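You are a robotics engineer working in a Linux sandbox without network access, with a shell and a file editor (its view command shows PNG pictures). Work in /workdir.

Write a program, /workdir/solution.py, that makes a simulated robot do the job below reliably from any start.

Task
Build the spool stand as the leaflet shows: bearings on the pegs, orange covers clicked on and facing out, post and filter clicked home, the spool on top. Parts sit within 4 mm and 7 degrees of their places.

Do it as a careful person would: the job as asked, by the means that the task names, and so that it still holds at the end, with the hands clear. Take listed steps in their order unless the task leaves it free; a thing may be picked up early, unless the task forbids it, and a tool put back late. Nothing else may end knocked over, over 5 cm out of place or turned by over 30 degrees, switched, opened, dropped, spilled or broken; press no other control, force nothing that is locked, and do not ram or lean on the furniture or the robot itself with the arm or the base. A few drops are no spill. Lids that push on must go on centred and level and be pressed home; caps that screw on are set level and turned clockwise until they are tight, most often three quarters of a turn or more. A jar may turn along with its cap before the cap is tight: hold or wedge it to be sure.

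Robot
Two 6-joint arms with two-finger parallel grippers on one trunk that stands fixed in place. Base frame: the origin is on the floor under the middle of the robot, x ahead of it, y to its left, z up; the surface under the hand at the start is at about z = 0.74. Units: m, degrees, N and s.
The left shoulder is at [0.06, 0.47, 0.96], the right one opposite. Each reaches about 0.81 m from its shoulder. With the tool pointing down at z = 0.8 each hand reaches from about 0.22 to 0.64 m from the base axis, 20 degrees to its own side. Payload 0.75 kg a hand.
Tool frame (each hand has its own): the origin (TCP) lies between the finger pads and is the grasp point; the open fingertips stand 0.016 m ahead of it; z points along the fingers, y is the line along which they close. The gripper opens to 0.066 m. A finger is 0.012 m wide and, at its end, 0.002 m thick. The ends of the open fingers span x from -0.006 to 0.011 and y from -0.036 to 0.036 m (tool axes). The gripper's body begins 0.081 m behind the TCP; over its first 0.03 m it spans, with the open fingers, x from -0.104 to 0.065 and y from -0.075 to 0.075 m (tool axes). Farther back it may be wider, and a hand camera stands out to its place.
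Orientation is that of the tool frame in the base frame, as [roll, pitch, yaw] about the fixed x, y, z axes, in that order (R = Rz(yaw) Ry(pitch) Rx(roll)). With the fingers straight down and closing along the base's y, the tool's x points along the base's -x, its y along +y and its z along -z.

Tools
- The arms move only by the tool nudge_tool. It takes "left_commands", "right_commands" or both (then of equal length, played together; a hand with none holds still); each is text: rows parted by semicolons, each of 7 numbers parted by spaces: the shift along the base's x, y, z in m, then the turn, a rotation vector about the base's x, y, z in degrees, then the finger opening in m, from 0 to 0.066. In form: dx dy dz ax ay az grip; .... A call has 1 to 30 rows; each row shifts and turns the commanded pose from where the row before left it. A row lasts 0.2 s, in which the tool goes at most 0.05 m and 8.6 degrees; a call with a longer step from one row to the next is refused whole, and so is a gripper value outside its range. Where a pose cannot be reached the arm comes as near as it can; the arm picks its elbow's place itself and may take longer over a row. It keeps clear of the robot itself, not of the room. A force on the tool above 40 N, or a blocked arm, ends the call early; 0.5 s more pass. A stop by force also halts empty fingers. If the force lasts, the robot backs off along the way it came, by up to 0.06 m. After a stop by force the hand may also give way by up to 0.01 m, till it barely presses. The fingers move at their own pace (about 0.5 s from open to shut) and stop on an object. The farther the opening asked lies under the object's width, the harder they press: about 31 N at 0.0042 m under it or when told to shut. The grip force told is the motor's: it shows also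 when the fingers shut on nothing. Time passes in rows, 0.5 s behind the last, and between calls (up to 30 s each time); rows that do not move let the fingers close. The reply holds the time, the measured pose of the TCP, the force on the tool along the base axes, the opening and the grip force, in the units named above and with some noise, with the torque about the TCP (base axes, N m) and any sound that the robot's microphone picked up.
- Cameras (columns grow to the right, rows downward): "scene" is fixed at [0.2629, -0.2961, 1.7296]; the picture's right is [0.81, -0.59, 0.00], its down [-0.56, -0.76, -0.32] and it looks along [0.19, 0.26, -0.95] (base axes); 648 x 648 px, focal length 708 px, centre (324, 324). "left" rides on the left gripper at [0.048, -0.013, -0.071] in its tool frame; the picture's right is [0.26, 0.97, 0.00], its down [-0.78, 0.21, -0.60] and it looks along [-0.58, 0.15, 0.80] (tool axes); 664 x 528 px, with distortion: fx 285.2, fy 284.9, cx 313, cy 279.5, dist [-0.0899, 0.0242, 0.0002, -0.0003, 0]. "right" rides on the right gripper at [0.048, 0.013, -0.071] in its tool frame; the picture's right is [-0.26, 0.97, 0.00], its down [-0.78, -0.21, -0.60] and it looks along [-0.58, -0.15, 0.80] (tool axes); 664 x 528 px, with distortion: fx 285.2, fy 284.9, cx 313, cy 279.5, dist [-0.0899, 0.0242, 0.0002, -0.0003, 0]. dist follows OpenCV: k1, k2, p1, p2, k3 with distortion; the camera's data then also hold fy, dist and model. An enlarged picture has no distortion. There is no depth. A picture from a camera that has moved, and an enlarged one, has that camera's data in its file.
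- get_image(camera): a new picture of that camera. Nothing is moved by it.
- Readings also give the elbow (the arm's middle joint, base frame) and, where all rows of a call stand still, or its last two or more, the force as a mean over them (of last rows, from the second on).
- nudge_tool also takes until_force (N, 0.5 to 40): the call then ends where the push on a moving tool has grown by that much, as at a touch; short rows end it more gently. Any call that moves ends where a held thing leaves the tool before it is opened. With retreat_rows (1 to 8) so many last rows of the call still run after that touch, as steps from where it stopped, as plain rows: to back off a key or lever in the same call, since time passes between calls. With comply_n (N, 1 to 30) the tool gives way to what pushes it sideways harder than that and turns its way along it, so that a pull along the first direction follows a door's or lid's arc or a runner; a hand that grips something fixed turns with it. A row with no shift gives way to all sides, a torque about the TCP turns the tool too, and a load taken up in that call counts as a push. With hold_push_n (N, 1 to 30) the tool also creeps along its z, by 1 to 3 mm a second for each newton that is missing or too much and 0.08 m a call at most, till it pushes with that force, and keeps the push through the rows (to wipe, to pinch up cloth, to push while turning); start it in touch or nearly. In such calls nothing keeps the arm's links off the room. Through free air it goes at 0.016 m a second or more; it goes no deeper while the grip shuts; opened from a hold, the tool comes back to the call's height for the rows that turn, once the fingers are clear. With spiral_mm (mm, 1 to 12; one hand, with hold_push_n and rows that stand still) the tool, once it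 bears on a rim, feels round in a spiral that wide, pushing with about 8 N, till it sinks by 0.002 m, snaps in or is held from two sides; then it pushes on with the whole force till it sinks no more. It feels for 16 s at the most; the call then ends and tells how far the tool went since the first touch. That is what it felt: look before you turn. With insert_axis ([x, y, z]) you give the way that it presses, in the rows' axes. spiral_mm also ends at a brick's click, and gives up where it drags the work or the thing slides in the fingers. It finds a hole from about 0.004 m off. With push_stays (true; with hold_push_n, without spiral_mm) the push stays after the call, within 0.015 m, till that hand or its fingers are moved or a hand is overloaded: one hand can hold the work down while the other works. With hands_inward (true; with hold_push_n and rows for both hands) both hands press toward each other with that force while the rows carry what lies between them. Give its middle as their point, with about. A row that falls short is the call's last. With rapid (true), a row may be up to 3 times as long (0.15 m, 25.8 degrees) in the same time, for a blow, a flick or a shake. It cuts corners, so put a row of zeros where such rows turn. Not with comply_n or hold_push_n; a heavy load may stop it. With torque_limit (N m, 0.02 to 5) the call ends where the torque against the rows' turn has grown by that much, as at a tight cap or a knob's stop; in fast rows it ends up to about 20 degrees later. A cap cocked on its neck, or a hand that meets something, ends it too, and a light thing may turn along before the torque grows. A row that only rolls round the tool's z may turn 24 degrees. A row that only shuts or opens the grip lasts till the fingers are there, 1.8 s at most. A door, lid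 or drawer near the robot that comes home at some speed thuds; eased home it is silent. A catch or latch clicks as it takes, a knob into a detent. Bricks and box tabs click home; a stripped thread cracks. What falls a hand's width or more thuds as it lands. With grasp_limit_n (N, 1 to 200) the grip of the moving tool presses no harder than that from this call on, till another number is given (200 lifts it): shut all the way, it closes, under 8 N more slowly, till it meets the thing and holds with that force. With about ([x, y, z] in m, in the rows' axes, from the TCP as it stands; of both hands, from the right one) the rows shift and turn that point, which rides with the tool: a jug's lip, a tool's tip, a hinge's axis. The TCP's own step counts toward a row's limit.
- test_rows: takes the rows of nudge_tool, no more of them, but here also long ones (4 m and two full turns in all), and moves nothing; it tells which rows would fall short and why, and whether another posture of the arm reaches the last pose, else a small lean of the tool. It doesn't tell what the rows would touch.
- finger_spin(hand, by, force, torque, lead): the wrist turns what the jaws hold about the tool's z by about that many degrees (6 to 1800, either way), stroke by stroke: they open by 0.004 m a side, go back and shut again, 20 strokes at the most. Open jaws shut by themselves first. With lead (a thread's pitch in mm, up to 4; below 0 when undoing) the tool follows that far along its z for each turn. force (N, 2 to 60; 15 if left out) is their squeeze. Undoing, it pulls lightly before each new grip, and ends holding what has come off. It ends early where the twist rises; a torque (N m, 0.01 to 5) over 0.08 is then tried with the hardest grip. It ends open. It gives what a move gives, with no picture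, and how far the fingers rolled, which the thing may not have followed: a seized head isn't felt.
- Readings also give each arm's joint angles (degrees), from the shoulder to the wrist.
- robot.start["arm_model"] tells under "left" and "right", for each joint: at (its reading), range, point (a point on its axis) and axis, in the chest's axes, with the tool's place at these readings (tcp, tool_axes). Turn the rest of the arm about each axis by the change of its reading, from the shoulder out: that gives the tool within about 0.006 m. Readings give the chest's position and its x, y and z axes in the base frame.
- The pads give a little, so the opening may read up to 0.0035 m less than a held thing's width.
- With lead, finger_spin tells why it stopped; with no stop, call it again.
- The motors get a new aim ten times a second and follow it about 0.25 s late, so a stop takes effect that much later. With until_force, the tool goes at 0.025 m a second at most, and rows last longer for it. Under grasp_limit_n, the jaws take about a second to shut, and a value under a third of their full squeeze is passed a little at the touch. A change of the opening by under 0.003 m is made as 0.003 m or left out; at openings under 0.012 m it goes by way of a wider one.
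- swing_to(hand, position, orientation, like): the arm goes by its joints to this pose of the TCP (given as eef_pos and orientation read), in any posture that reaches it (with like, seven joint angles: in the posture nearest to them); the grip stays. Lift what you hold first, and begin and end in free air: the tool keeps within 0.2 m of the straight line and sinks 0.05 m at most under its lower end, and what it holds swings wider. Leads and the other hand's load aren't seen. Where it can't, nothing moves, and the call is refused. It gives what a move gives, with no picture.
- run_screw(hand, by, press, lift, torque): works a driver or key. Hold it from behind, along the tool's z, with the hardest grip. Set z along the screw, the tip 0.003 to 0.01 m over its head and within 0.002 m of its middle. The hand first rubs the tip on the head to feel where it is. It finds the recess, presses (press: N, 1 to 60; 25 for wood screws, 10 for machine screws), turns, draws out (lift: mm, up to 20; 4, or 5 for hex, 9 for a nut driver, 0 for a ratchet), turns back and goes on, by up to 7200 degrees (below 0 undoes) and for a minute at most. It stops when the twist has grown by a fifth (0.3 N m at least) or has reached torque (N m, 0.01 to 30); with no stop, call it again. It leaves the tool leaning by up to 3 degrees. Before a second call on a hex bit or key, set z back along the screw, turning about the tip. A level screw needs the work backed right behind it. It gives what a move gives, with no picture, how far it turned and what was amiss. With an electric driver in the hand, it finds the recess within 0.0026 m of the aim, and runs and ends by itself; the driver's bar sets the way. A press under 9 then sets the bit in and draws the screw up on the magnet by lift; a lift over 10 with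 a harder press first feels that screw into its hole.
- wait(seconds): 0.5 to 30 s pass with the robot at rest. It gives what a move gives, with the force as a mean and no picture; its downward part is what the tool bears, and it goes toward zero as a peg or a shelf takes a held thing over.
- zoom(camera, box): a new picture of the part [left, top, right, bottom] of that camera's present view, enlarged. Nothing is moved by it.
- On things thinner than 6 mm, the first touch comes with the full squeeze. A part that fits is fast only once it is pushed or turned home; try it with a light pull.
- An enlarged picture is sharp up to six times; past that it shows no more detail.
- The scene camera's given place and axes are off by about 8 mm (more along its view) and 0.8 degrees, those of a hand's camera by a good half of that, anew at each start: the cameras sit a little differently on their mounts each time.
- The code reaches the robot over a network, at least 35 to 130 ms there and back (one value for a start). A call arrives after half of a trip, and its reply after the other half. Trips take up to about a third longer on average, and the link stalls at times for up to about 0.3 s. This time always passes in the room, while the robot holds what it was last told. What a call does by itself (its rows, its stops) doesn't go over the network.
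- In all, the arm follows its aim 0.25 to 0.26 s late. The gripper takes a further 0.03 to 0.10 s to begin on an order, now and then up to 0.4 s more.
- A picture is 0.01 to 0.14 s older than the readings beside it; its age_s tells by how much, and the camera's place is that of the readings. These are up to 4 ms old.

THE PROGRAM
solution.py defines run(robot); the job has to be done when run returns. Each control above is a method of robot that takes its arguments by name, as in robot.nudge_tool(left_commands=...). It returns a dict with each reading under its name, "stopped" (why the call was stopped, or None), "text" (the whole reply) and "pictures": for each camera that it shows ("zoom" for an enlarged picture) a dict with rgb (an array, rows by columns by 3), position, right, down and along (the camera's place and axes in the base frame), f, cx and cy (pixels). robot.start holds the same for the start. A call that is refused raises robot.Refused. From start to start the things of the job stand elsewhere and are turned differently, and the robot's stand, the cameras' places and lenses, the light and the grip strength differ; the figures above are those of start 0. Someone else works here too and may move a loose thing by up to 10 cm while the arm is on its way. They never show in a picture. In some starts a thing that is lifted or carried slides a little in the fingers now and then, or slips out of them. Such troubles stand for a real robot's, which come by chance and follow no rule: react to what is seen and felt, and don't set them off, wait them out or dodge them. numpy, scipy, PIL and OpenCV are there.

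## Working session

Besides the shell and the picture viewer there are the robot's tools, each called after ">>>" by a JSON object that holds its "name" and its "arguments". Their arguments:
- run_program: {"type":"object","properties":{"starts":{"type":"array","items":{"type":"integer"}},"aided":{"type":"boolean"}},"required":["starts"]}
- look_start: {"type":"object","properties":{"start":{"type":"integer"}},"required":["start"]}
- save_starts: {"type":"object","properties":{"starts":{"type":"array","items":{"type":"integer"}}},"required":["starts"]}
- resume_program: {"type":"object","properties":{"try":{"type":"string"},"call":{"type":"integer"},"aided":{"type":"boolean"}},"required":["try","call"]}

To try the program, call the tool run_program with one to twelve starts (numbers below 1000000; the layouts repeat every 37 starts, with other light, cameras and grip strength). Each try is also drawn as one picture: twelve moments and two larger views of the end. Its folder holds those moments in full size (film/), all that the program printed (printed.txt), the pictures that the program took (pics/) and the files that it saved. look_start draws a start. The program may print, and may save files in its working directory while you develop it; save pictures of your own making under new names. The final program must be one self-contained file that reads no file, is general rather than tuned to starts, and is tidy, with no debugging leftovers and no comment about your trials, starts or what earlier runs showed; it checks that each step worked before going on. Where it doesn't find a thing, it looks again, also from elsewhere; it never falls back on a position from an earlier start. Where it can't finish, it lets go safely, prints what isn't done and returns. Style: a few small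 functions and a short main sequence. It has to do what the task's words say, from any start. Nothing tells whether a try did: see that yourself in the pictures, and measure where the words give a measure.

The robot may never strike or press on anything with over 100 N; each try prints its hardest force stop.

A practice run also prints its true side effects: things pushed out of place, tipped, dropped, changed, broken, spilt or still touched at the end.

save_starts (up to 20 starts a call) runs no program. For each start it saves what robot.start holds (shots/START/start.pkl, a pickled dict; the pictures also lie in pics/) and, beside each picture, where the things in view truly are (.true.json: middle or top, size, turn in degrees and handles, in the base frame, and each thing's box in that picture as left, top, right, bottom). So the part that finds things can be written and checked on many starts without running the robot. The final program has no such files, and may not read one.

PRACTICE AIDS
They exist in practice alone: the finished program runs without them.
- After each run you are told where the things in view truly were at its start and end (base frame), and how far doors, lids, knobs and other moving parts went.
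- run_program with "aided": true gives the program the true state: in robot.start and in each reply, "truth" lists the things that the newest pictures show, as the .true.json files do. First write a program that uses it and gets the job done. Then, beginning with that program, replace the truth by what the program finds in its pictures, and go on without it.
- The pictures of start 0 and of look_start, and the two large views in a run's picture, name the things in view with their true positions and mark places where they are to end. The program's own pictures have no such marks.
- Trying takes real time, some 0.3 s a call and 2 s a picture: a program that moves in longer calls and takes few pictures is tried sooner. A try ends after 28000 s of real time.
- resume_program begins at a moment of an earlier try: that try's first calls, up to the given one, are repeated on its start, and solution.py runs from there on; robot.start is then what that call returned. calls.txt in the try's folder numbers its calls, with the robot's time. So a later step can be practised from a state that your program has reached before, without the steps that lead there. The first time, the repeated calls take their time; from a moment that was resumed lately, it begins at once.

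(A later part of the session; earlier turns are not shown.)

```bash
cd /workdir && ls && wc -l src/*.py && cat mk.sh && cat src/a_geom.py src/b_shapes.py src/c_parts.py
```

```text
_e.py
dev
ed.py
lg.sh
log.txt
mk.sh
old
ov.sh
pics
runs
sh.py
shots
solution.py
src
start0
tools.py
v
   60 src/a_geom.py
  113 src/b_shapes.py
  121 src/c_parts.py
  279 src/d_vision.py
   49 src/e_kin.py
  105 src/f_survey.py
  293 src/g_plan.py
  165 src/h_arm.py
  170 src/i_cell.py
  354 src/j_skills.py
   71 src/k_main.py
 1780 total
#!/bin/bash
# mk.sh experiment.py [state.pkl]
cd /workdir; cat src/*.py dev/dbg2.py dev/$1 > solution.py
if [ -n "$2" ]; then python3 - "$2" >> solution.py <<'EOP'
import sys,base64
print('\nSTATE=%r\nSTATE_N=%s'%(base64.b64encode(open(sys.argv[1],'rb').read()).decode(),sys.argv[1][:-4].split('_')[-1]))
EOP
else echo -e "\nSTATE=None" >> solution.py; fi
python3 -c "import ast;ast.parse(open('solution.py').read())"
import contextlib
import copy
import functools
import itertools

import cv2
import numpy as np
from scipy.optimize import least_squares
from scipy.spatial import ConvexHull
from scipy.spatial.transform import Rotation

# ---------------------------------------------------------------- geometry
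# Lengths are in mm and angles in degrees; a pose is a 4 x 4 matrix.

X, Y, Z = np.eye(3)
SAME = np.eye(4)
TABLE = 740.0
norm, inv = np.linalg.norm, np.linalg.inv


def unit(v):
    return np.asarray(v, float) / (norm(v, axis=-1, keepdims=True) + 1e-12)


def pose(at=(0, 0, 0), axes=np.eye(3)):
    T = np.eye(4)
    T[:3, :3], T[:3, 3] = axes, at
    return T


def turn(vector, about=(0, 0, 0)):
    R = cv2.Rodrigues(np.radians(np.asarray(vector, float)))[0]
    return pose(about - R @ np.asarray(about, float), R)


def facing(z, y, at=(0, 0, 0)):
    """The pose with this z axis and a y axis as near to the given one as can be."""
    z = unit(z)
    x = unit(np.cross(y, z))
    return pose(at, np.c_[x, np.cross(z, x), z])


def apply(T, points):
    return np.asarray(points, float) @ T[:3, :3].T + T[:3, 3]


def gap(A, B):
    """The shift and the rotation vector that take pose A to pose B."""
    R = Rotation.from_matrix(B[:3, :3] @ A[:3, :3].T)
    return np.r_[B[:3, 3] - A[:3, 3], R.as_rotvec(degrees=True)]


def moved(T, step):
    return pose(T[:3, 3] + step[:3], turn(step[3:])[:3, :3] @ T[:3, :3])


def angle(a, b):
    return np.degrees(np.arccos(np.clip(unit(a) @ unit(b), -1, 1)))


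# ------------------------------------------------------------------ shapes

def box(x, y, z):
    """Corners of a box; a single number stands for the range from minus to plus it."""
    return np.array(list(itertools.product(*[(-r, r) if np.isscalar(r) else r for r in (x, y, z)])), float)


def rectangle(x, y, z):
    return box(x, y, [z])[[0, 1, 3, 2]]


def ring(radius, z, x=0.0, sides=36):
    a = np.linspace(0, 2 * np.pi, sides, endpoint=False)
    return np.c_[x + radius * np.cos(a), radius * np.sin(a), np.full(sides, z)]


def drum(radius, z, x=0.0, sides=36):
    return np.vstack([ring(radius, h, x, sides) for h in z])


def along_edges(edges, spacing):
    """Rows of point, direction and whatever else is known of an edge, at even steps along each."""
    rows = []
    for a, b, *known in edges:
        n = max(1, round(norm(b - a) / spacing))
        rows.append(np.c_[a + np.outer((np.arange(n) + 0.5) / n, b - a), [np.hstack([unit(b - a), *known])] * n])
    return np.vstack(rows)


class Shape:
    """Convex solids (colour, corners) with flat marks on them (colour, outline, normal), and maybe a bore along z."""

    def __init__(self, solids, marks=(), spacing=1.5, bore=-np.inf):
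        self.colours, self.bore = np.array([item[0] for item in [*solids, *marks]]), bore
        self.corners = np.vstack([corners for _, corners in solids])
        self.low, self.high = self.corners.min(0), self.corners.max(0)
        self.middle = (self.low + self.high) / 2
        self.radius = norm(self.corners - self.middle, axis=1).max()
        self.planes, edges = [], []
        for k, (_, corners) in enumerate(solids):
            hull = ConvexHull(corners)
            normals = hull.equations[:, :3]
            self.planes.append(np.unique(hull.equations.round(4), axis=0))
            edges += [(*corners[np.delete(hull.simplices[i], side)], normals[i], normals[j], normals[i] + normals[j], k)
                      for (i, side), j in np.ndenumerate(hull.neighbors) if j > i and normals[i] @ normals[j] < 0.9999]
        self.skin = np.r_[self.corners, along_edges(edges, 2 * spacing)[:, :3]]
        for k, (_, outline, normal) in enumerate(marks, len(solids)):
            edges += [(a, b, normal, normal, unit(a - outline.mean(0)), k) for a, b in zip(outline, np.roll(outline, 1, 0))]
        rows = along_edges(edges, spacing)
        for k, planes in enumerate(self.planes):
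            buried = (rows[:, :3] @ planes[:, :3].T + planes[:, 3]).max(1) < 0.05
            rows = rows[~buried | (rows[:, -1] == k) | (rows[:, -1] >= len(solids))]
        self.points, self.tangents, self.n1, self.n2, self.outward = np.split(rows[:, :-1], 5, axis=1)
        self.colour, self.printed = self.colours[rows[:, -1].astype(int)], rows[:, -1] >= len(solids)

    def distance(self, points, limit):
        """How near the points come to the solids (own axes), at most the limit."""
        near = points[((points > self.low - limit) & (points < self.high + limit)).all(1)]
        if not len(near):
            return limit
        outside = np.min([(near @ planes[:, :3].T + planes[:, 3]).max(1) for planes in self.planes], 0)
        return min(limit, np.maximum(outside, self.bore - np.hypot(near[:, 0], near[:, 1])).min())

    def hides(self, eye, points):
        """Which points lie behind one of the solids as seen from the eye (own axes)."""
        hidden = np.zeros(len(points), bool)
        rays = points - eye
        ends = 1 - 0.6 / norm(rays, axis=1)
        for planes in self.planes:
            height = planes[:, :3] @ eye + planes[:, 3] + 0.05
            slope = rays @ planes[:, :3].T
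            t = -height / np.where(abs(slope) < 1e-9, 1e-9, slope)
            enter = np.where(slope < 0, t, 0).max(1, initial=0)
            hidden |= (height.max() > 0) & (enter < np.minimum(np.where(slope >= 0, t, 1).min(1, initial=1), ends))
        return hidden


class Body:
    """A shape at a pose."""

    def __init__(self, shape, at=None):
        self.shape, self.pose = shape, at

    @property
    def middle(self):
        return apply(self.pose, self.shape.middle)


def shift_all(bodies, change):
    for body in bodies:
        body.pose = change @ body.pose


def clearance(these, those, limit):
    """The least distance between two sets of bodies, at most the limit."""
    for a, b in itertools.product(these, those):
        if norm(a.middle - b.middle) < a.shape.radius + b.shape.radius + limit:
            T = inv(a.pose) @ b.pose
            limit = b.shape.distance(apply(inv(T), a.shape.skin), a.shape.distance(apply(T, b.shape.skin), limit))
            if limit < 0:
                break
    return limit


def bottom(bodies):
    return min(apply(body.pose, body.shape.corners)[:, 2].min() for body in bodies)


def room(bodies, obstacles, limit):
    """How far bodies stay from the table and the obstacles, at most the limit."""
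    return clearance(bodies, obstacles, min(limit, bottom(bodies) - TABLE))


# ------------------------------------------------------------------- parts

def lying(rotation, height=0.0):
    return turn(rotation), height


FLAT = lying(0 * X)


class Kind(Shape):
    """A shape that can be looked for.

    clue: a colour, where that is on the part, and about how wide it shows.
    rests: each way in which it may lie, the usual one first, as a turn and a height over the table.
    twins: turns that leave it the same.
    pinches: a point, an axis and a width at which fingers can hold it, and a cost if that is a makeshift.
    depths: how far their tips go past that point.
    sure: the share of its outline that has to show from afar. yaws: the headings at which it is looked for.
    """

    def __init__(self, name, solids, marks=(), clue=None, rests=(FLAT,), twins=(SAME,), pinches=(), depths=(1, 3, 6),
                 sure=0.4, yaws=range(0, 360, 10), **shape):
        super().__init__(solids, marks, **shape)
        self.name, self.clue, self.sure, self.yaws = name, clue, sure, yaws
        self.twins, self.pinches, self.depths = twins, pinches, depths
        self.rests = [pose((TABLE + height - apply(T, self.corners)[:, 2].min()) * Z) @ T for T, height in rests]

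    def oddness(self, T):
        """How far a pose is tilted from the nearest way of lying, and more if that is not the usual one."""
        return min(angle((T @ twin)[2, :3], rest[2, :3]) + 5 * k for k, rest in enumerate(self.rests) for twin in self.twins)


def on_sheet(outline):
    return apply(pose([0, -96.5, 0]) @ turn(54.3 * X), outline)


def across(points):
    return points[:, [0, 2, 1]]


HALF_TURNS, HALF_ROUND = (SAME, turn(180 * Z)), range(0, 180, 10)
SHEET = turn(54.3 * X)[:3, 2]

BASE = Kind(
    'base',
    [('wood', box(70, (-119.8, 74.9), (3.5, 15))), ('black', box(26.5, 32, (15, 33.4))),
     ('black', box(14, (-107.3, -85.3), (15, 29.4)))],
    [('any', rectangle(5.1, 26.9, 33.4) + 13.25 * s * X, Z) for s in (-1, 1)]
    + [('any', rectangle(9.75, 6.7, 29.4) - 96.3 * Y, Z)],
    clue=('black', (0, 0, 28), 62), rests=[lying(0 * X, 3.5)], pinches=[((0, 0, 28), X, 53)], depths=[4], sure=0.5, spacing=2)
FRAME = Kind(
    'frame',
    [('teal', corners) for corners in [
        drum(14, (0, 7), -40), drum(14, (0, 7), 40), box(40, (-14, 1.9), (0, 7)), box(21.9, (-13.9, -4.2), (7, 15.3)),
        np.r_[box(25, (-32.2, -14), (0, 7)), box(23.65, (-34, -14), (1, 6))],
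        *(np.r_[drum(3.8, (7, 19.4), x, 16), ring(3.15, 20.5, x, 16)] for x in (-40, 40))]],
    clue=('teal', (0, -10, 7), 56), rests=[FLAT, lying(155 * X), lying(-90 * X), lying(-129 * X)],
    pinches=[((0, -24, 5.5), X, 50), ((0, -16, 5.5), Y, 36), ((0, -8, 7.6), Z, 15.3), ((0, -25, 3.5), Z, 7),
             *(((s * x, 0, 5.5), turn(s * slant * Z)[:3, 1], 28) for s in (-1, 1) for x, slant in ((39, 0), (40, 25)))])
COVER = Kind(
    'cover', [('orange', np.r_[drum(14, (0, 9), -40), drum(14, (0, 9), 40)])],
    [('any', ring(radius, 9, x), Z) for x in (-40, 40) for radius in (7.7, 8.7)],
    clue=('orange', (0, 0, 6), 56), rests=[lying(a * X) for a in (0, 180, 90, -90)], twins=HALF_TURNS, yaws=HALF_ROUND,
    pinches=[((x, 0, 6), Y, 28) for x in (-35, 0, 35)] + [((0, y, 4.5), Z, 9) for y in (-9, 9)])
BEARING = Kind(
    'bearing', [('steel', drum(11, (-3.5, 3.5)))],
    [(colour, ring(radius, 3.5 * s), s * Z) for s in (-1, 1) for colour, radius in (('red', 9.3), ('steel', 6))],
    clue=('red', (0, 0, 3.5), 12), rests=[FLAT, lying(90 * X)], yaws=range(0, 180, 20),
    twins=[turn(a * Z) @ flip for a in range(0, 360, 15) for flip in (SAME, turn(180 * X))],
    pinches=[((0, 0, z), X, 22) for z in (0, 2.5)], depths=(3, 5.5), sure=0.28)
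POST = Kind(
    'post',
    [('white', box(11, 8, (14, 58))), ('white', box(8, 5, (0, 14))),
     ('white', np.r_[box(6, 3.25, (58, 67)), box(5.2, 2.45, (58, 68.5))])],
    clue=('bright', (0, 0, 36), 36), rests=[lying(90 * X), lying(90 * Y)], twins=HALF_TURNS,
    pinches=[((0, 0, z), axis, width) for z in (50, 25) for axis, width in ((X, 22), (Y, 16))])
FILTER = Kind(
    'filter', [('green', box(11.2, 10.2, (0, 17.6))), ('green', across(drum(11, (-12, 12))) + 23.6 * Z)],
    [('wood', across(ring(8.4, 12.5 * s)) + 23.6 * Z, s * Y) for s in (-1, 1)],
    clue=('green', (0, 0, 17), 30), rests=[lying(90 * Y), lying(90 * X), FLAT], twins=HALF_TURNS,
    pinches=[((0, 0, 9), X, 22.4), ((0, 0, 9), Y, 20.4), ((0, 0, 23.6), Y, 25), ((0, 0, 21), X, 22.4), ((0, 0, 17.3), Z, 34.6, 2.5)])
SPOOL = Kind(
    'spool',
    [('dark', drum(70, (19.65, 22.5), 0, 72)), ('dark', drum(70, (-22.5, -19.65), 0, 72)),
     ('purple', drum(58, (-19.65, 19.65), 0, 72))],
    [('any', ring(26, 22.5 * s), s * Z) for s in (-1, 1)],
    clue=('purple', (0, 0, 0), 60), rests=[lying(90 * X, 7), lying(90 * X), FLAT], twins=(SAME, turn(180 * Y)),
    pinches=[((0, 52, 0), Z, 45), *((47.5 * way + 14 * Z, way, 45) for way in ring(1, 0, sides=12))], depths=[6], spacing=3, bore=26)
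RACK = Kind('rack', [('black', box(98, 18, (0, 5)))] + [('', drum(6, (5, 12), x, 8)) for x in (-78, -26, 26, 78)],
            clue=('black', (0, 0, 5), 78), yaws=HALF_ROUND, twins=HALF_TURNS, spacing=3)
HOLDER_SOLIDS = [('dull', box(25, 25, (0, 5))), ('dull', box(14, 11, (5, 19)))]
HOLDER = Kind('holder', HOLDER_SOLIDS)
HELD_POST = Kind('post in its holder', [*HOLDER_SOLIDS, ('white', box(11, 8, (19, 63.5))), ('white', box(6, 3.25, (63.5, 74)))],
                 clue=('grey', (0, 0, 15), 56), yaws=HALF_ROUND)
CHOCK = Kind('chock', [('', box(55, 36, (0, 20)))], spacing=4)
LEAFLET = Kind(
    'leaflet', [('pale', np.r_[on_sheet(box(210, (0, 326), [0])), box(210, [96.5], [0])])],
    [('black', on_sheet(rectangle((104, 171), (27, 67), 0)), SHEET), ('wood', on_sheet(rectangle((79, 174), (10, 84), 0)), SHEET),
     ('black', on_sheet(ring(23, 0) + [-19, 66, 0]), SHEET), ('black', on_sheet(ring(16, 0) + [-147, 59, 0]), SHEET)],
    clue=('purple', on_sheet([-24, 68, 0]), 18), yaws=range(-130, -46, 4), spacing=8)

SHELVES = {BASE: 15, RACK: 12}
# The arms keep out of their own pedestal, and of the next workplace, which begins a little beyond the leftmost part.
PEDESTAL = Body(Shape([('', box((-100, 172), 500, (700, 834)))], spacing=10), SAME)
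NEIGHBOUR = Shape([('', box((200, 900), (110, 510), (700, 805)))], spacing=10)
WRIST = Shape([('', box((120, 330), 38, 38))], spacing=6)
PALM = Shape([('', corners) for corners in [
    box((-25, 35), 80, (-109, -75)), box((35, 70), 31, (-105, -65)), box((-117, -57), 32, (-140, -87)),
    box((-57, -20), 20, (-135, -76)), box(43, 40, (-240, -104))]], spacing=4)
PADS, EYE = pose([3.6, 0, 12]), np.array([48, 0, -71])


@functools.cache
def fingers(opening):
    sections = [box(x, np.add(y, opening / 2), [z]) for x, y, z in [
        ((-1.4, 8.6), (0, 2), 16), ((-14.1, 15.7), (3.5, 17.5), -20), ((-17, 17.3), (4.3, 21), -28),
        ((-27, 28), (6, 25.5), -48), (20, (6.5, 25.5), -72)]]
    pieces = [('black', sections[:2]), ('', sections[1:3]), ('', sections[2:])]
    return Shape([(colour, np.vstack(piece) * [1, s, 1]) for colour, piece in pieces for s in (-1, 1)])
```

```bash
cd /workdir && cat src/d_vision.py src/e_kin.py
```

```text
# ------------------------------------------------------------------ vision

# Hue, tolerance and least chroma of each colour, where the table counts as neutral.
HUES = {'red': (26, 14, 0.12), 'orange': (52, 12, 0.14), 'wood': (85, 38, 0.035), 'green': (165, 26, 0.15),
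        'teal': (206, 24, 0.13), 'grey': (250, 45, 0.025), 'purple': (290, 18, 0.12)}


def ramp(x, low, high):
    return np.clip((x - low) / (high - low), 0, 1)


class View:
    """A picture without distortion, with the pose of its camera and the fingers in front of it."""

    def __init__(self, picture, table_colour, at, mount, fingers):
        self.rgb = np.float32(picture['rgb'] / table_colour)
        self.soft = cv2.GaussianBlur(self.rgb, (0, 0), 0.7)
        self.f, self.centre = picture['f'], np.array([picture['cx'], picture['cy']]) - 0.5
        self.size = np.array(self.rgb.shape[1::-1])
        self.pose, self.mount, self.fingers = at, mount, fingers
        self.maps = {}

    def project(self, points):
        local = apply(inv(self.pose), points)
        depth = np.maximum(local[..., 2:], 1.0)
        return self.f * local[..., :2] / depth + self.centre, depth[..., 0]

    def onto(self, pixel, height):
        """Where the ray through a pixel comes down to this height."""
        ray = self.pose[:3, :3] @ np.r_[(pixel - self.centre) / self.f, 1]
        return self.pose[:3, 3] + ray * (height - self.pose[2, 3]) / min(ray[2], -1e-3)

    def likeness(self, colour):
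        """How much each pixel looks like a colour, from 0 to 1."""
        if colour not in self.maps:
            rgb = self.soft
            if colour == 'grey':
                rgb = rgb / (cv2.medianBlur(np.uint8(np.clip(rgb, 0, 1.7) * 150), 121) / 150 + 0.01)
            r, g, b = np.moveaxis(rgb / (rgb.sum(2, keepdims=True) + 0.15), 2, 0)
            chroma = (r - g) / 2 ** 0.5 + 1j * (r + g - 2 * b) / 6 ** 0.5
            lit = ramp(self.soft.max(2), 0.25, 0.4)
            if colour in HUES:
                hue, tolerance, least = HUES[colour]
                off = abs(np.angle(chroma * np.exp(-1j * np.radians(hue)), deg=True))
                like = ramp(off / tolerance, 1.3, 0.7) * ramp(abs(chroma) / least, 0.5, 1) * (lit if least < 0.1 else 1)
                like = np.maximum(like, 0.5 * self.likeness('pale')) if colour == 'wood' else like
            elif colour in ('black', 'dark'):
                like = ramp(rgb.max(2) - 0.27 * (colour == 'dark'), 0.7, 0.4)
            elif colour == 'bright':
                like = self.likeness('pale') * ramp(2 * rgb[..., 2] - rgb[..., 0], 0.6, 1.7)
            elif colour == 'pale':
                like = ramp(abs(chroma), 0.14, 0.09) * lit
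            elif colour in ('white', 'dull'):
                like = self.likeness('pale') * (ramp(rgb[..., 2], -0.3, 1.35) if colour == 'white' else ramp(rgb[..., 0], 1.3, 0.5))
            else:
                like = 1 - self.likeness('red') if colour == 'steel' else np.ones_like(lit)
            self.maps[colour] = np.float32(like)
        return self.maps[colour]


def sample(image, spots):
    return cv2.remap(image, np.float32(spots), None, cv2.INTER_LINEAR, borderMode=cv2.BORDER_REPLICATE)


def in_front(view, body, others):
    """Those of the others that may hide some of a body."""
    eye = view.pose[:3, 3]
    ray = body.middle - eye
    return [other for other in others for way in [other.middle - eye]
            if norm(way - ray * np.clip(way @ ray / (ray @ ray), 0, 1)) < other.shape.radius + body.shape.radius]


class Edges:
    """The edge points of a body that a view should show."""

    def __init__(self, view, body, others=()):
        self.view, self.body, shape = view, body, body.shape
        rays = unit(apply(inv(body.pose), view.pose[:3, 3]) - shape.points)
        c1, c2 = (rays * shape.n1).sum(1), (rays * shape.n2).sum(1)
        crease = (np.minimum(c1, c2) > 0.1) & (((shape.n1 * shape.n2).sum(1) < 0.85) | shape.printed)
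        index = np.flatnonzero(((c1 * c2 < 0) & ~shape.printed | crease) & (shape.colour != ''))
        self.whole = len(index)
        world = apply(body.pose, shape.points[index])
        pixel, depth = view.project(world)
        shown = ((pixel > 3) & (pixel < view.size - 4)).all(1) & (depth > 15)
        for other in {body, *in_front(view, body, [*others, Body(view.fingers, view.pose @ inv(view.mount))])}:
            back = inv(other.pose)
            shown[shown] = ~other.shape.hides(apply(back, view.pose[:3, 3]), apply(back, world[shown]))
        index, world, self.pixel = index[shown], world[shown], pixel[shown]
        self.points, self.colour, self.count = shape.points[index], shape.colour[index], len(index)
        self.border = (~crease | shape.printed)[index] & (self.colour != 'any')
        self.scale = view.f / np.median(depth[shown]) if self.count else 1.0
        self.along, outward = (unit(view.project(world + 0.1 * v[index] @ body.pose[:3, :3].T)[0] - self.pixel)
                               for v in (shape.tangents, shape.outward))
        self.normal = self.along[:, ::-1] * [1, -1]
        self.normal *= np.where((self.normal * outward).sum(1) < 0, -1, 1)[:, None]

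    def likeness(self, spots, chosen=slice(None)):
        """How much the picture has each point's own colour at that point's row of spots."""
        like = np.zeros(spots.shape[:2], np.float32)
        for colour in set(self.colour[chosen]):
            own = self.colour[chosen] == colour
            like[own] = sample(self.view.likeness(colour), spots[own])
        return like

    def contrast(self, shifts, step):
        """The mean contrast across the borders for each of some shifts across the picture."""
        chosen = np.flatnonzero(self.border)[::1 + self.border.sum() // 90]
        sides = [np.float32(self.pixel[chosen, None] + self.scale * (shifts + way * step * self.normal[chosen, None])) for way in (-1, 1)]
        inner, outer = (self.likeness(side, chosen) for side in sides)
        change = np.square(np.subtract(*(sample(self.view.soft, side) for side in sides))) @ np.ones(3, np.float32)
        least = np.where(self.colour[chosen, None] == 'steel', 0, -1)
        return (np.maximum(inner - outer, least) + 0.5 * inner * outer * change / (change + 0.15 ** 2)).mean(0)

    def scan(self, reach):
        """Note the picture's edges within reach of each point."""
        self.step = step = max(1.0, reach * self.scale / 14)
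        n = max(5, int(reach * self.scale / step)) + 4
        offsets = step * np.arange(-n, n + 1)
        spots = self.pixel[:, None] + offsets[:, None] * self.normal[:, None]
        soft = cv2.GaussianBlur(self.view.rgb, (0, 0), 0.8 * step)
        strip = np.mean([sample(soft, spots + k * step * self.along[:, None]) for k in (-1.5, 0, 1.5)], 0)
        slope = norm(strip[:, 2:] - strip[:, :-2], axis=2)
        before, peak, after = slope[:, 1:-3], slope[:, 2:-2], slope[:, 3:-1]
        self.offsets = offsets[3:-3] + step * np.clip((after - before) / (4 * peak - 2 * before - 2 * after + 1e-6), -0.5, 0.5)
        like = self.likeness(spots)
        inner, outer = like[:, :-6], like[:, 6:]
        self.strength = (peak > before) * (peak >= after) * peak ** 2 / (peak ** 2 + 0.06 ** 2) * inner * np.where(
            self.border[:, None], 1 - 0.6 * outer, 0.5 * outer)
        return self

    def match(self, width):
        """For each point: where it is, how far its edge lies off, a weight, and the direction of that."""
        view = self.view
        world = apply(self.body.pose, self.points)
        pixel, depth = view.project(world)
        off = self.offsets - ((pixel - self.pixel) * self.normal).sum(1)[:, None]
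        weights = self.strength * np.exp(-0.5 * (off / max(width * self.scale, 0.8 * self.step)) ** 2)
        total = weights.sum(1)
        slant = -((pixel - view.centre) * self.normal).sum(1) / view.f
        off = (weights * off).sum(1) / (total + 1e-9) * depth / view.f
        return world, off, total / (total + 0.25), np.c_[self.normal, slant] @ view.pose[:3, :3].T

    def found(self, strict):
        """How many of the border points lie on an edge of the picture; if strict, going by the sides on which fewest do."""
        hits = self.match(0.3)[2][self.border] > 0.4
        sides = (self.normal[self.border] @ ring(1, 0, sides=24)[:12, :2].T) ** 2
        return len(hits) * (hits @ sides / (sides.sum(0) + 1e-9)).min() if strict else hits.sum()


class Group:
    """Bodies and views that move as one; the spread is how far they may be off along and about the pivot's axes."""

    def __init__(self, members, pivot, spread):
        self.members, self.pivot, self.total = members, pivot, np.zeros(6)
        self.prior = (np.asarray(spread, float) + 1e-4) ** -2

    def move(self, step):
        self.total = self.total + step
        shift_all(self.members, self.pivot @ moved(SAME, step) @ inv(self.pivot))

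    def shift(self, way):
        self.move(np.r_[way @ self.pivot[:3, :3], 0, 0, 0])

    def slopes(self, edges, points, directions):
        """How each kind of move takes edge points along their directions, as their view sees it."""
        axes, sign = self.pivot[:3, :3], (edges.body in self.members) - (edges.view in self.members)
        return sign * np.c_[directions @ axes, np.radians(np.cross(points - self.pivot[:3, 3], directions)) @ axes]


def fit(views, bodies, groups, reach, others=()):
    """Move the groups till the bodies' edges lie on the pictures' edges; gives the matched edges."""
    prior = np.concatenate([group.prior for group in groups])
    while True:
        edges = [Edges(view, body, [*bodies, *others]) for view in views for body in bodies
                 if any((body in group.members) != (view in group.members) for group in groups)]
        edges = [e.scan(reach) for e in edges if e.count]
        for width in reach * np.array([0.6, 0.6, 0.45, 0.45, 0.3, 0.3, 0.2, 0.2]):
            H, g = np.diag(prior), -prior * np.concatenate([group.total for group in groups])
            for e in edges:
                world, off, weight, direction = e.match(width)
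                J = np.hstack([group.slopes(e, world, direction) for group in groups])
                weight = weight / (0.15 + 1.0 / e.scale + 0.3 * width) ** 2
                H += J.T @ (J * weight[:, None])
                g += J.T @ (weight * off)
            for group, step in zip(groups, np.linalg.solve(H, g).reshape(-1, 6)):
                group.move(step)
        if reach < 1.3:
            return edges
        reach /= 2


def support(edges, *bodies, doubt=5, strict=False):
    """The share of some bodies' borders that the pictures bear out."""
    own = [e for e in edges if e.body in bodies]
    return sum(e.found(strict) for e in own) / (sum(e.border.sum() for e in own) + doubt)


def merit(edges):
    """A score by which to choose between fits: it gains with each edge point that is found and loses with each other."""
    return sum((e.match(0.3)[2] - 0.35).sum() for e in edges)


def best_fit(views, body, group, starts, others):
    """Fit a body from one starting step after another till the views bear it out well, and keep the best fit."""
    first, results = body.pose, []
    for start in starts:
        body.pose, group.total = first, np.zeros(6)
        group.move(start)
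        group.shift(align(views[0], [body], 4, others)[1])
        edges = fit(views, [body], [group], 2, others)
        results.append((merit(edges) - 3 * (group.prior @ group.total ** 2) ** 0.5, support(edges, body), body.pose, group.total))
        _, share, body.pose, group.total = max(results, key=lambda r: r[0])
        if share > 0.8 - 0.013 * len(results):
            return


def align(view, bodies, reach, others=()):
    """The shift of bodies across the picture at which their colours suit it best, as (contrast, shift)."""
    edges = [e for body in bodies for e in [Edges(view, body, [*bodies, *others])] if e.border.sum() > 7]
    if not edges:
        return 0.0, np.zeros(3)
    shifts = np.stack(np.meshgrid(*[np.linspace(-reach, reach, 17)] * 2), 2).reshape(-1, 2)
    contrast = np.average([e.contrast(shifts, max(1.0, reach / 8)) for e in edges], 0, [e.border.sum() ** 0.5 for e in edges])
    best = np.argmax(contrast - 0.03 * norm(shifts, axis=1) / reach)
    return contrast[best], view.pose[:3, :2] @ shifts[best]


def ground(spot, known):
    """How far over the table the base or the rack would hold a thing at this spot."""
    for body in known:
        own = apply(inv(body.pose), spot)
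        if body.shape in SHELVES and ((body.shape.low < own) & (own < body.shape.high))[:2].all():
            return SHELVES[body.shape]
    return 0


def resting(view, kind, rests, pixel, point, known):
    """For each way of lying, the poses at all headings at which a point of a thing shows at a pixel."""
    for rest, height in itertools.product(rests, (0, *SHELVES.values())):
        own = apply(rest, point)
        spot = view.onto(pixel, own[2] + height)
        if ground(spot, known) == height:
            yield [turn(yaw * Z, spot) @ pose(spot - own) @ rest for yaw in kind.yaws]


def blobs(view, colour):
    """The (area, centre) of a colour's regions; a bright one is any that stands out sharply from what is round it."""
    if colour != 'bright':
        _, _, stats, centres = cv2.connectedComponentsWithStats(np.uint8(view.likeness(colour) > 0.5))
        return [(area, centre) for area, centre in zip(stats[1:, 4], centres[1:]) if area > 12]
    finder = cv2.MSER_create(delta=7, max_variation=0.3)
    finder.setPass2Only(True)
    regions, _ = finder.detectRegions(np.uint8(255 * view.likeness(colour)))
    return {tuple(region.mean(0) // 6): (len(region), region.mean(0)) for region in regions}.values()


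def patches(view, kind, rests, known):
    """The resting poses of a kind at the patches of its colour that have about its size."""
    colour, point, size = kind.clue
    for area, centre in blobs(view, colour):
        for guesses in resting(view, kind, rests, centre, point, known):
            spot = apply(guesses[0], point)
            width = area ** 0.5 * view.project(spot)[1] / view.f
            taken = any(other.shape.distance(apply(inv(other.pose), [spot]), 5) < 1 for other in known)
            if 0.45 < width / size < 1.8 and 200 < spot[0] < 850 and -780 < spot[1] < 500 and not taken:
                yield guesses


def sightings(view, kind, places, spread, known=(), count=1):
    """The matched edges of a thing for the headings at which it suits each of some places best."""
    reach = np.clip(0.5 * kind.radius, 8, kind.clue[2])
    for guesses in places:
        contrast, shifts = zip(*(align(view, [Body(kind, guess)], reach, known) for guess in guesses))
        peaks = np.flatnonzero(contrast >= np.maximum(0.1, np.maximum(np.roll(contrast, 1), np.roll(contrast, -1))))
        for k in sorted(peaks, key=lambda k: -contrast[k])[:count]:
            middle = apply(guesses[k], kind.middle)
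            body = Body(kind, pose(view.onto(view.project(middle + shifts[k])[0], middle[2]) - middle) @ guesses[k])
            yield from fit([view], [body], [Group([body], pose(body.middle), spread)], max(3, kind.radius / 7), known)


# -------------------------------------------------------------- kinematics

LIMITS = np.array([[-175, 175], [-100, 68], [27, 172], [-165, 165], [10, 118], [-165, 165]], float)
UPPER_ARM, ELBOW_BEND, FOREARM, HAND = 305.94, 11.31, 300.0, 199.8
WEIGHTS, GIVE = np.array([0, 0, 2.08, 0, -0.41, 0, 1]) / 1.745, np.array([0, 0.17, 0.2, 0.21, 0.03, 0])
TOOL = pose(HAND * X, np.c_[-Z, Y, X])


def shoulder(side):
    """The side is 1 for the right arm and -1 for the left."""
    return np.array([59.7, -470.0 * side, 960.2])


def links(side, q):
    """The poses of an arm's six links and of its tool."""
    steps = [pose(shoulder(side)) @ turn(side * q[0] * Z), turn(q[1] * Y), pose([60, 0, 300]) @ turn((q[2] - 90) * Y),
             turn(side * q[3] * X), pose(FOREARM * X) @ turn(q[4] * Y), turn(side * q[5] * X), TOOL]
    return list(itertools.accumulate(steps, np.matmul))


def forward(side, q):
    return links(side, q)[-1]


def backward(side, T):
    """The joint angles for a tool pose, with the elbow up; nearly stretched out if it is too far."""
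    wrist = T[:3, 3] - HAND * T[:3, 2] - shoulder(side)
    d, a, b = min(norm(wrist), 600.5), UPPER_ARM, FOREARM
    heading = np.degrees(np.arctan2(wrist[1], wrist[0]))
    rise, near, bend = np.degrees(np.arccos(np.clip(
        [unit(wrist)[2], (a * a + d * d - b * b) / (2 * a * d), (a * a + b * b - d * d) / (2 * a * b)], -1, 1)))
    R = (turn(heading * Z) @ turn((rise - near - bend + 90) * Y))[:3, :3].T @ T[:3, :3] @ TOOL[:3, :3].T
    wrist = [side * np.arctan2(R[1, 0], -R[2, 0]), np.arccos(np.clip(R[0, 0], -1, 1)), side * np.arctan2(R[0, 1], R[0, 2])]
    return np.r_[side * heading, rise - near - ELBOW_BEND, 180 + ELBOW_BEND - bend, np.degrees(wrist)]


def sag(side, q):
    """How far the arm's weight pulls each joint from its aim."""
    heights = np.array([[link[2, 3] for link in links(side, q + step)] for step in np.eye(7, 6)]) @ WEIGHTS
    return GIVE * (heights[6] - heights[:6])


def strain(side, T):
    """A cost that grows as a tool pose takes the joints to their limits."""
    q = backward(side, T)
    slack = np.minimum(q - LIMITS[:, 0], LIMITS[:, 1] - q)
    return np.exp(-slack / 12).sum() + (q[3] / 150) ** 2 + (q[5] / 300) ** 2 if slack.min() > 0 else np.inf
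```

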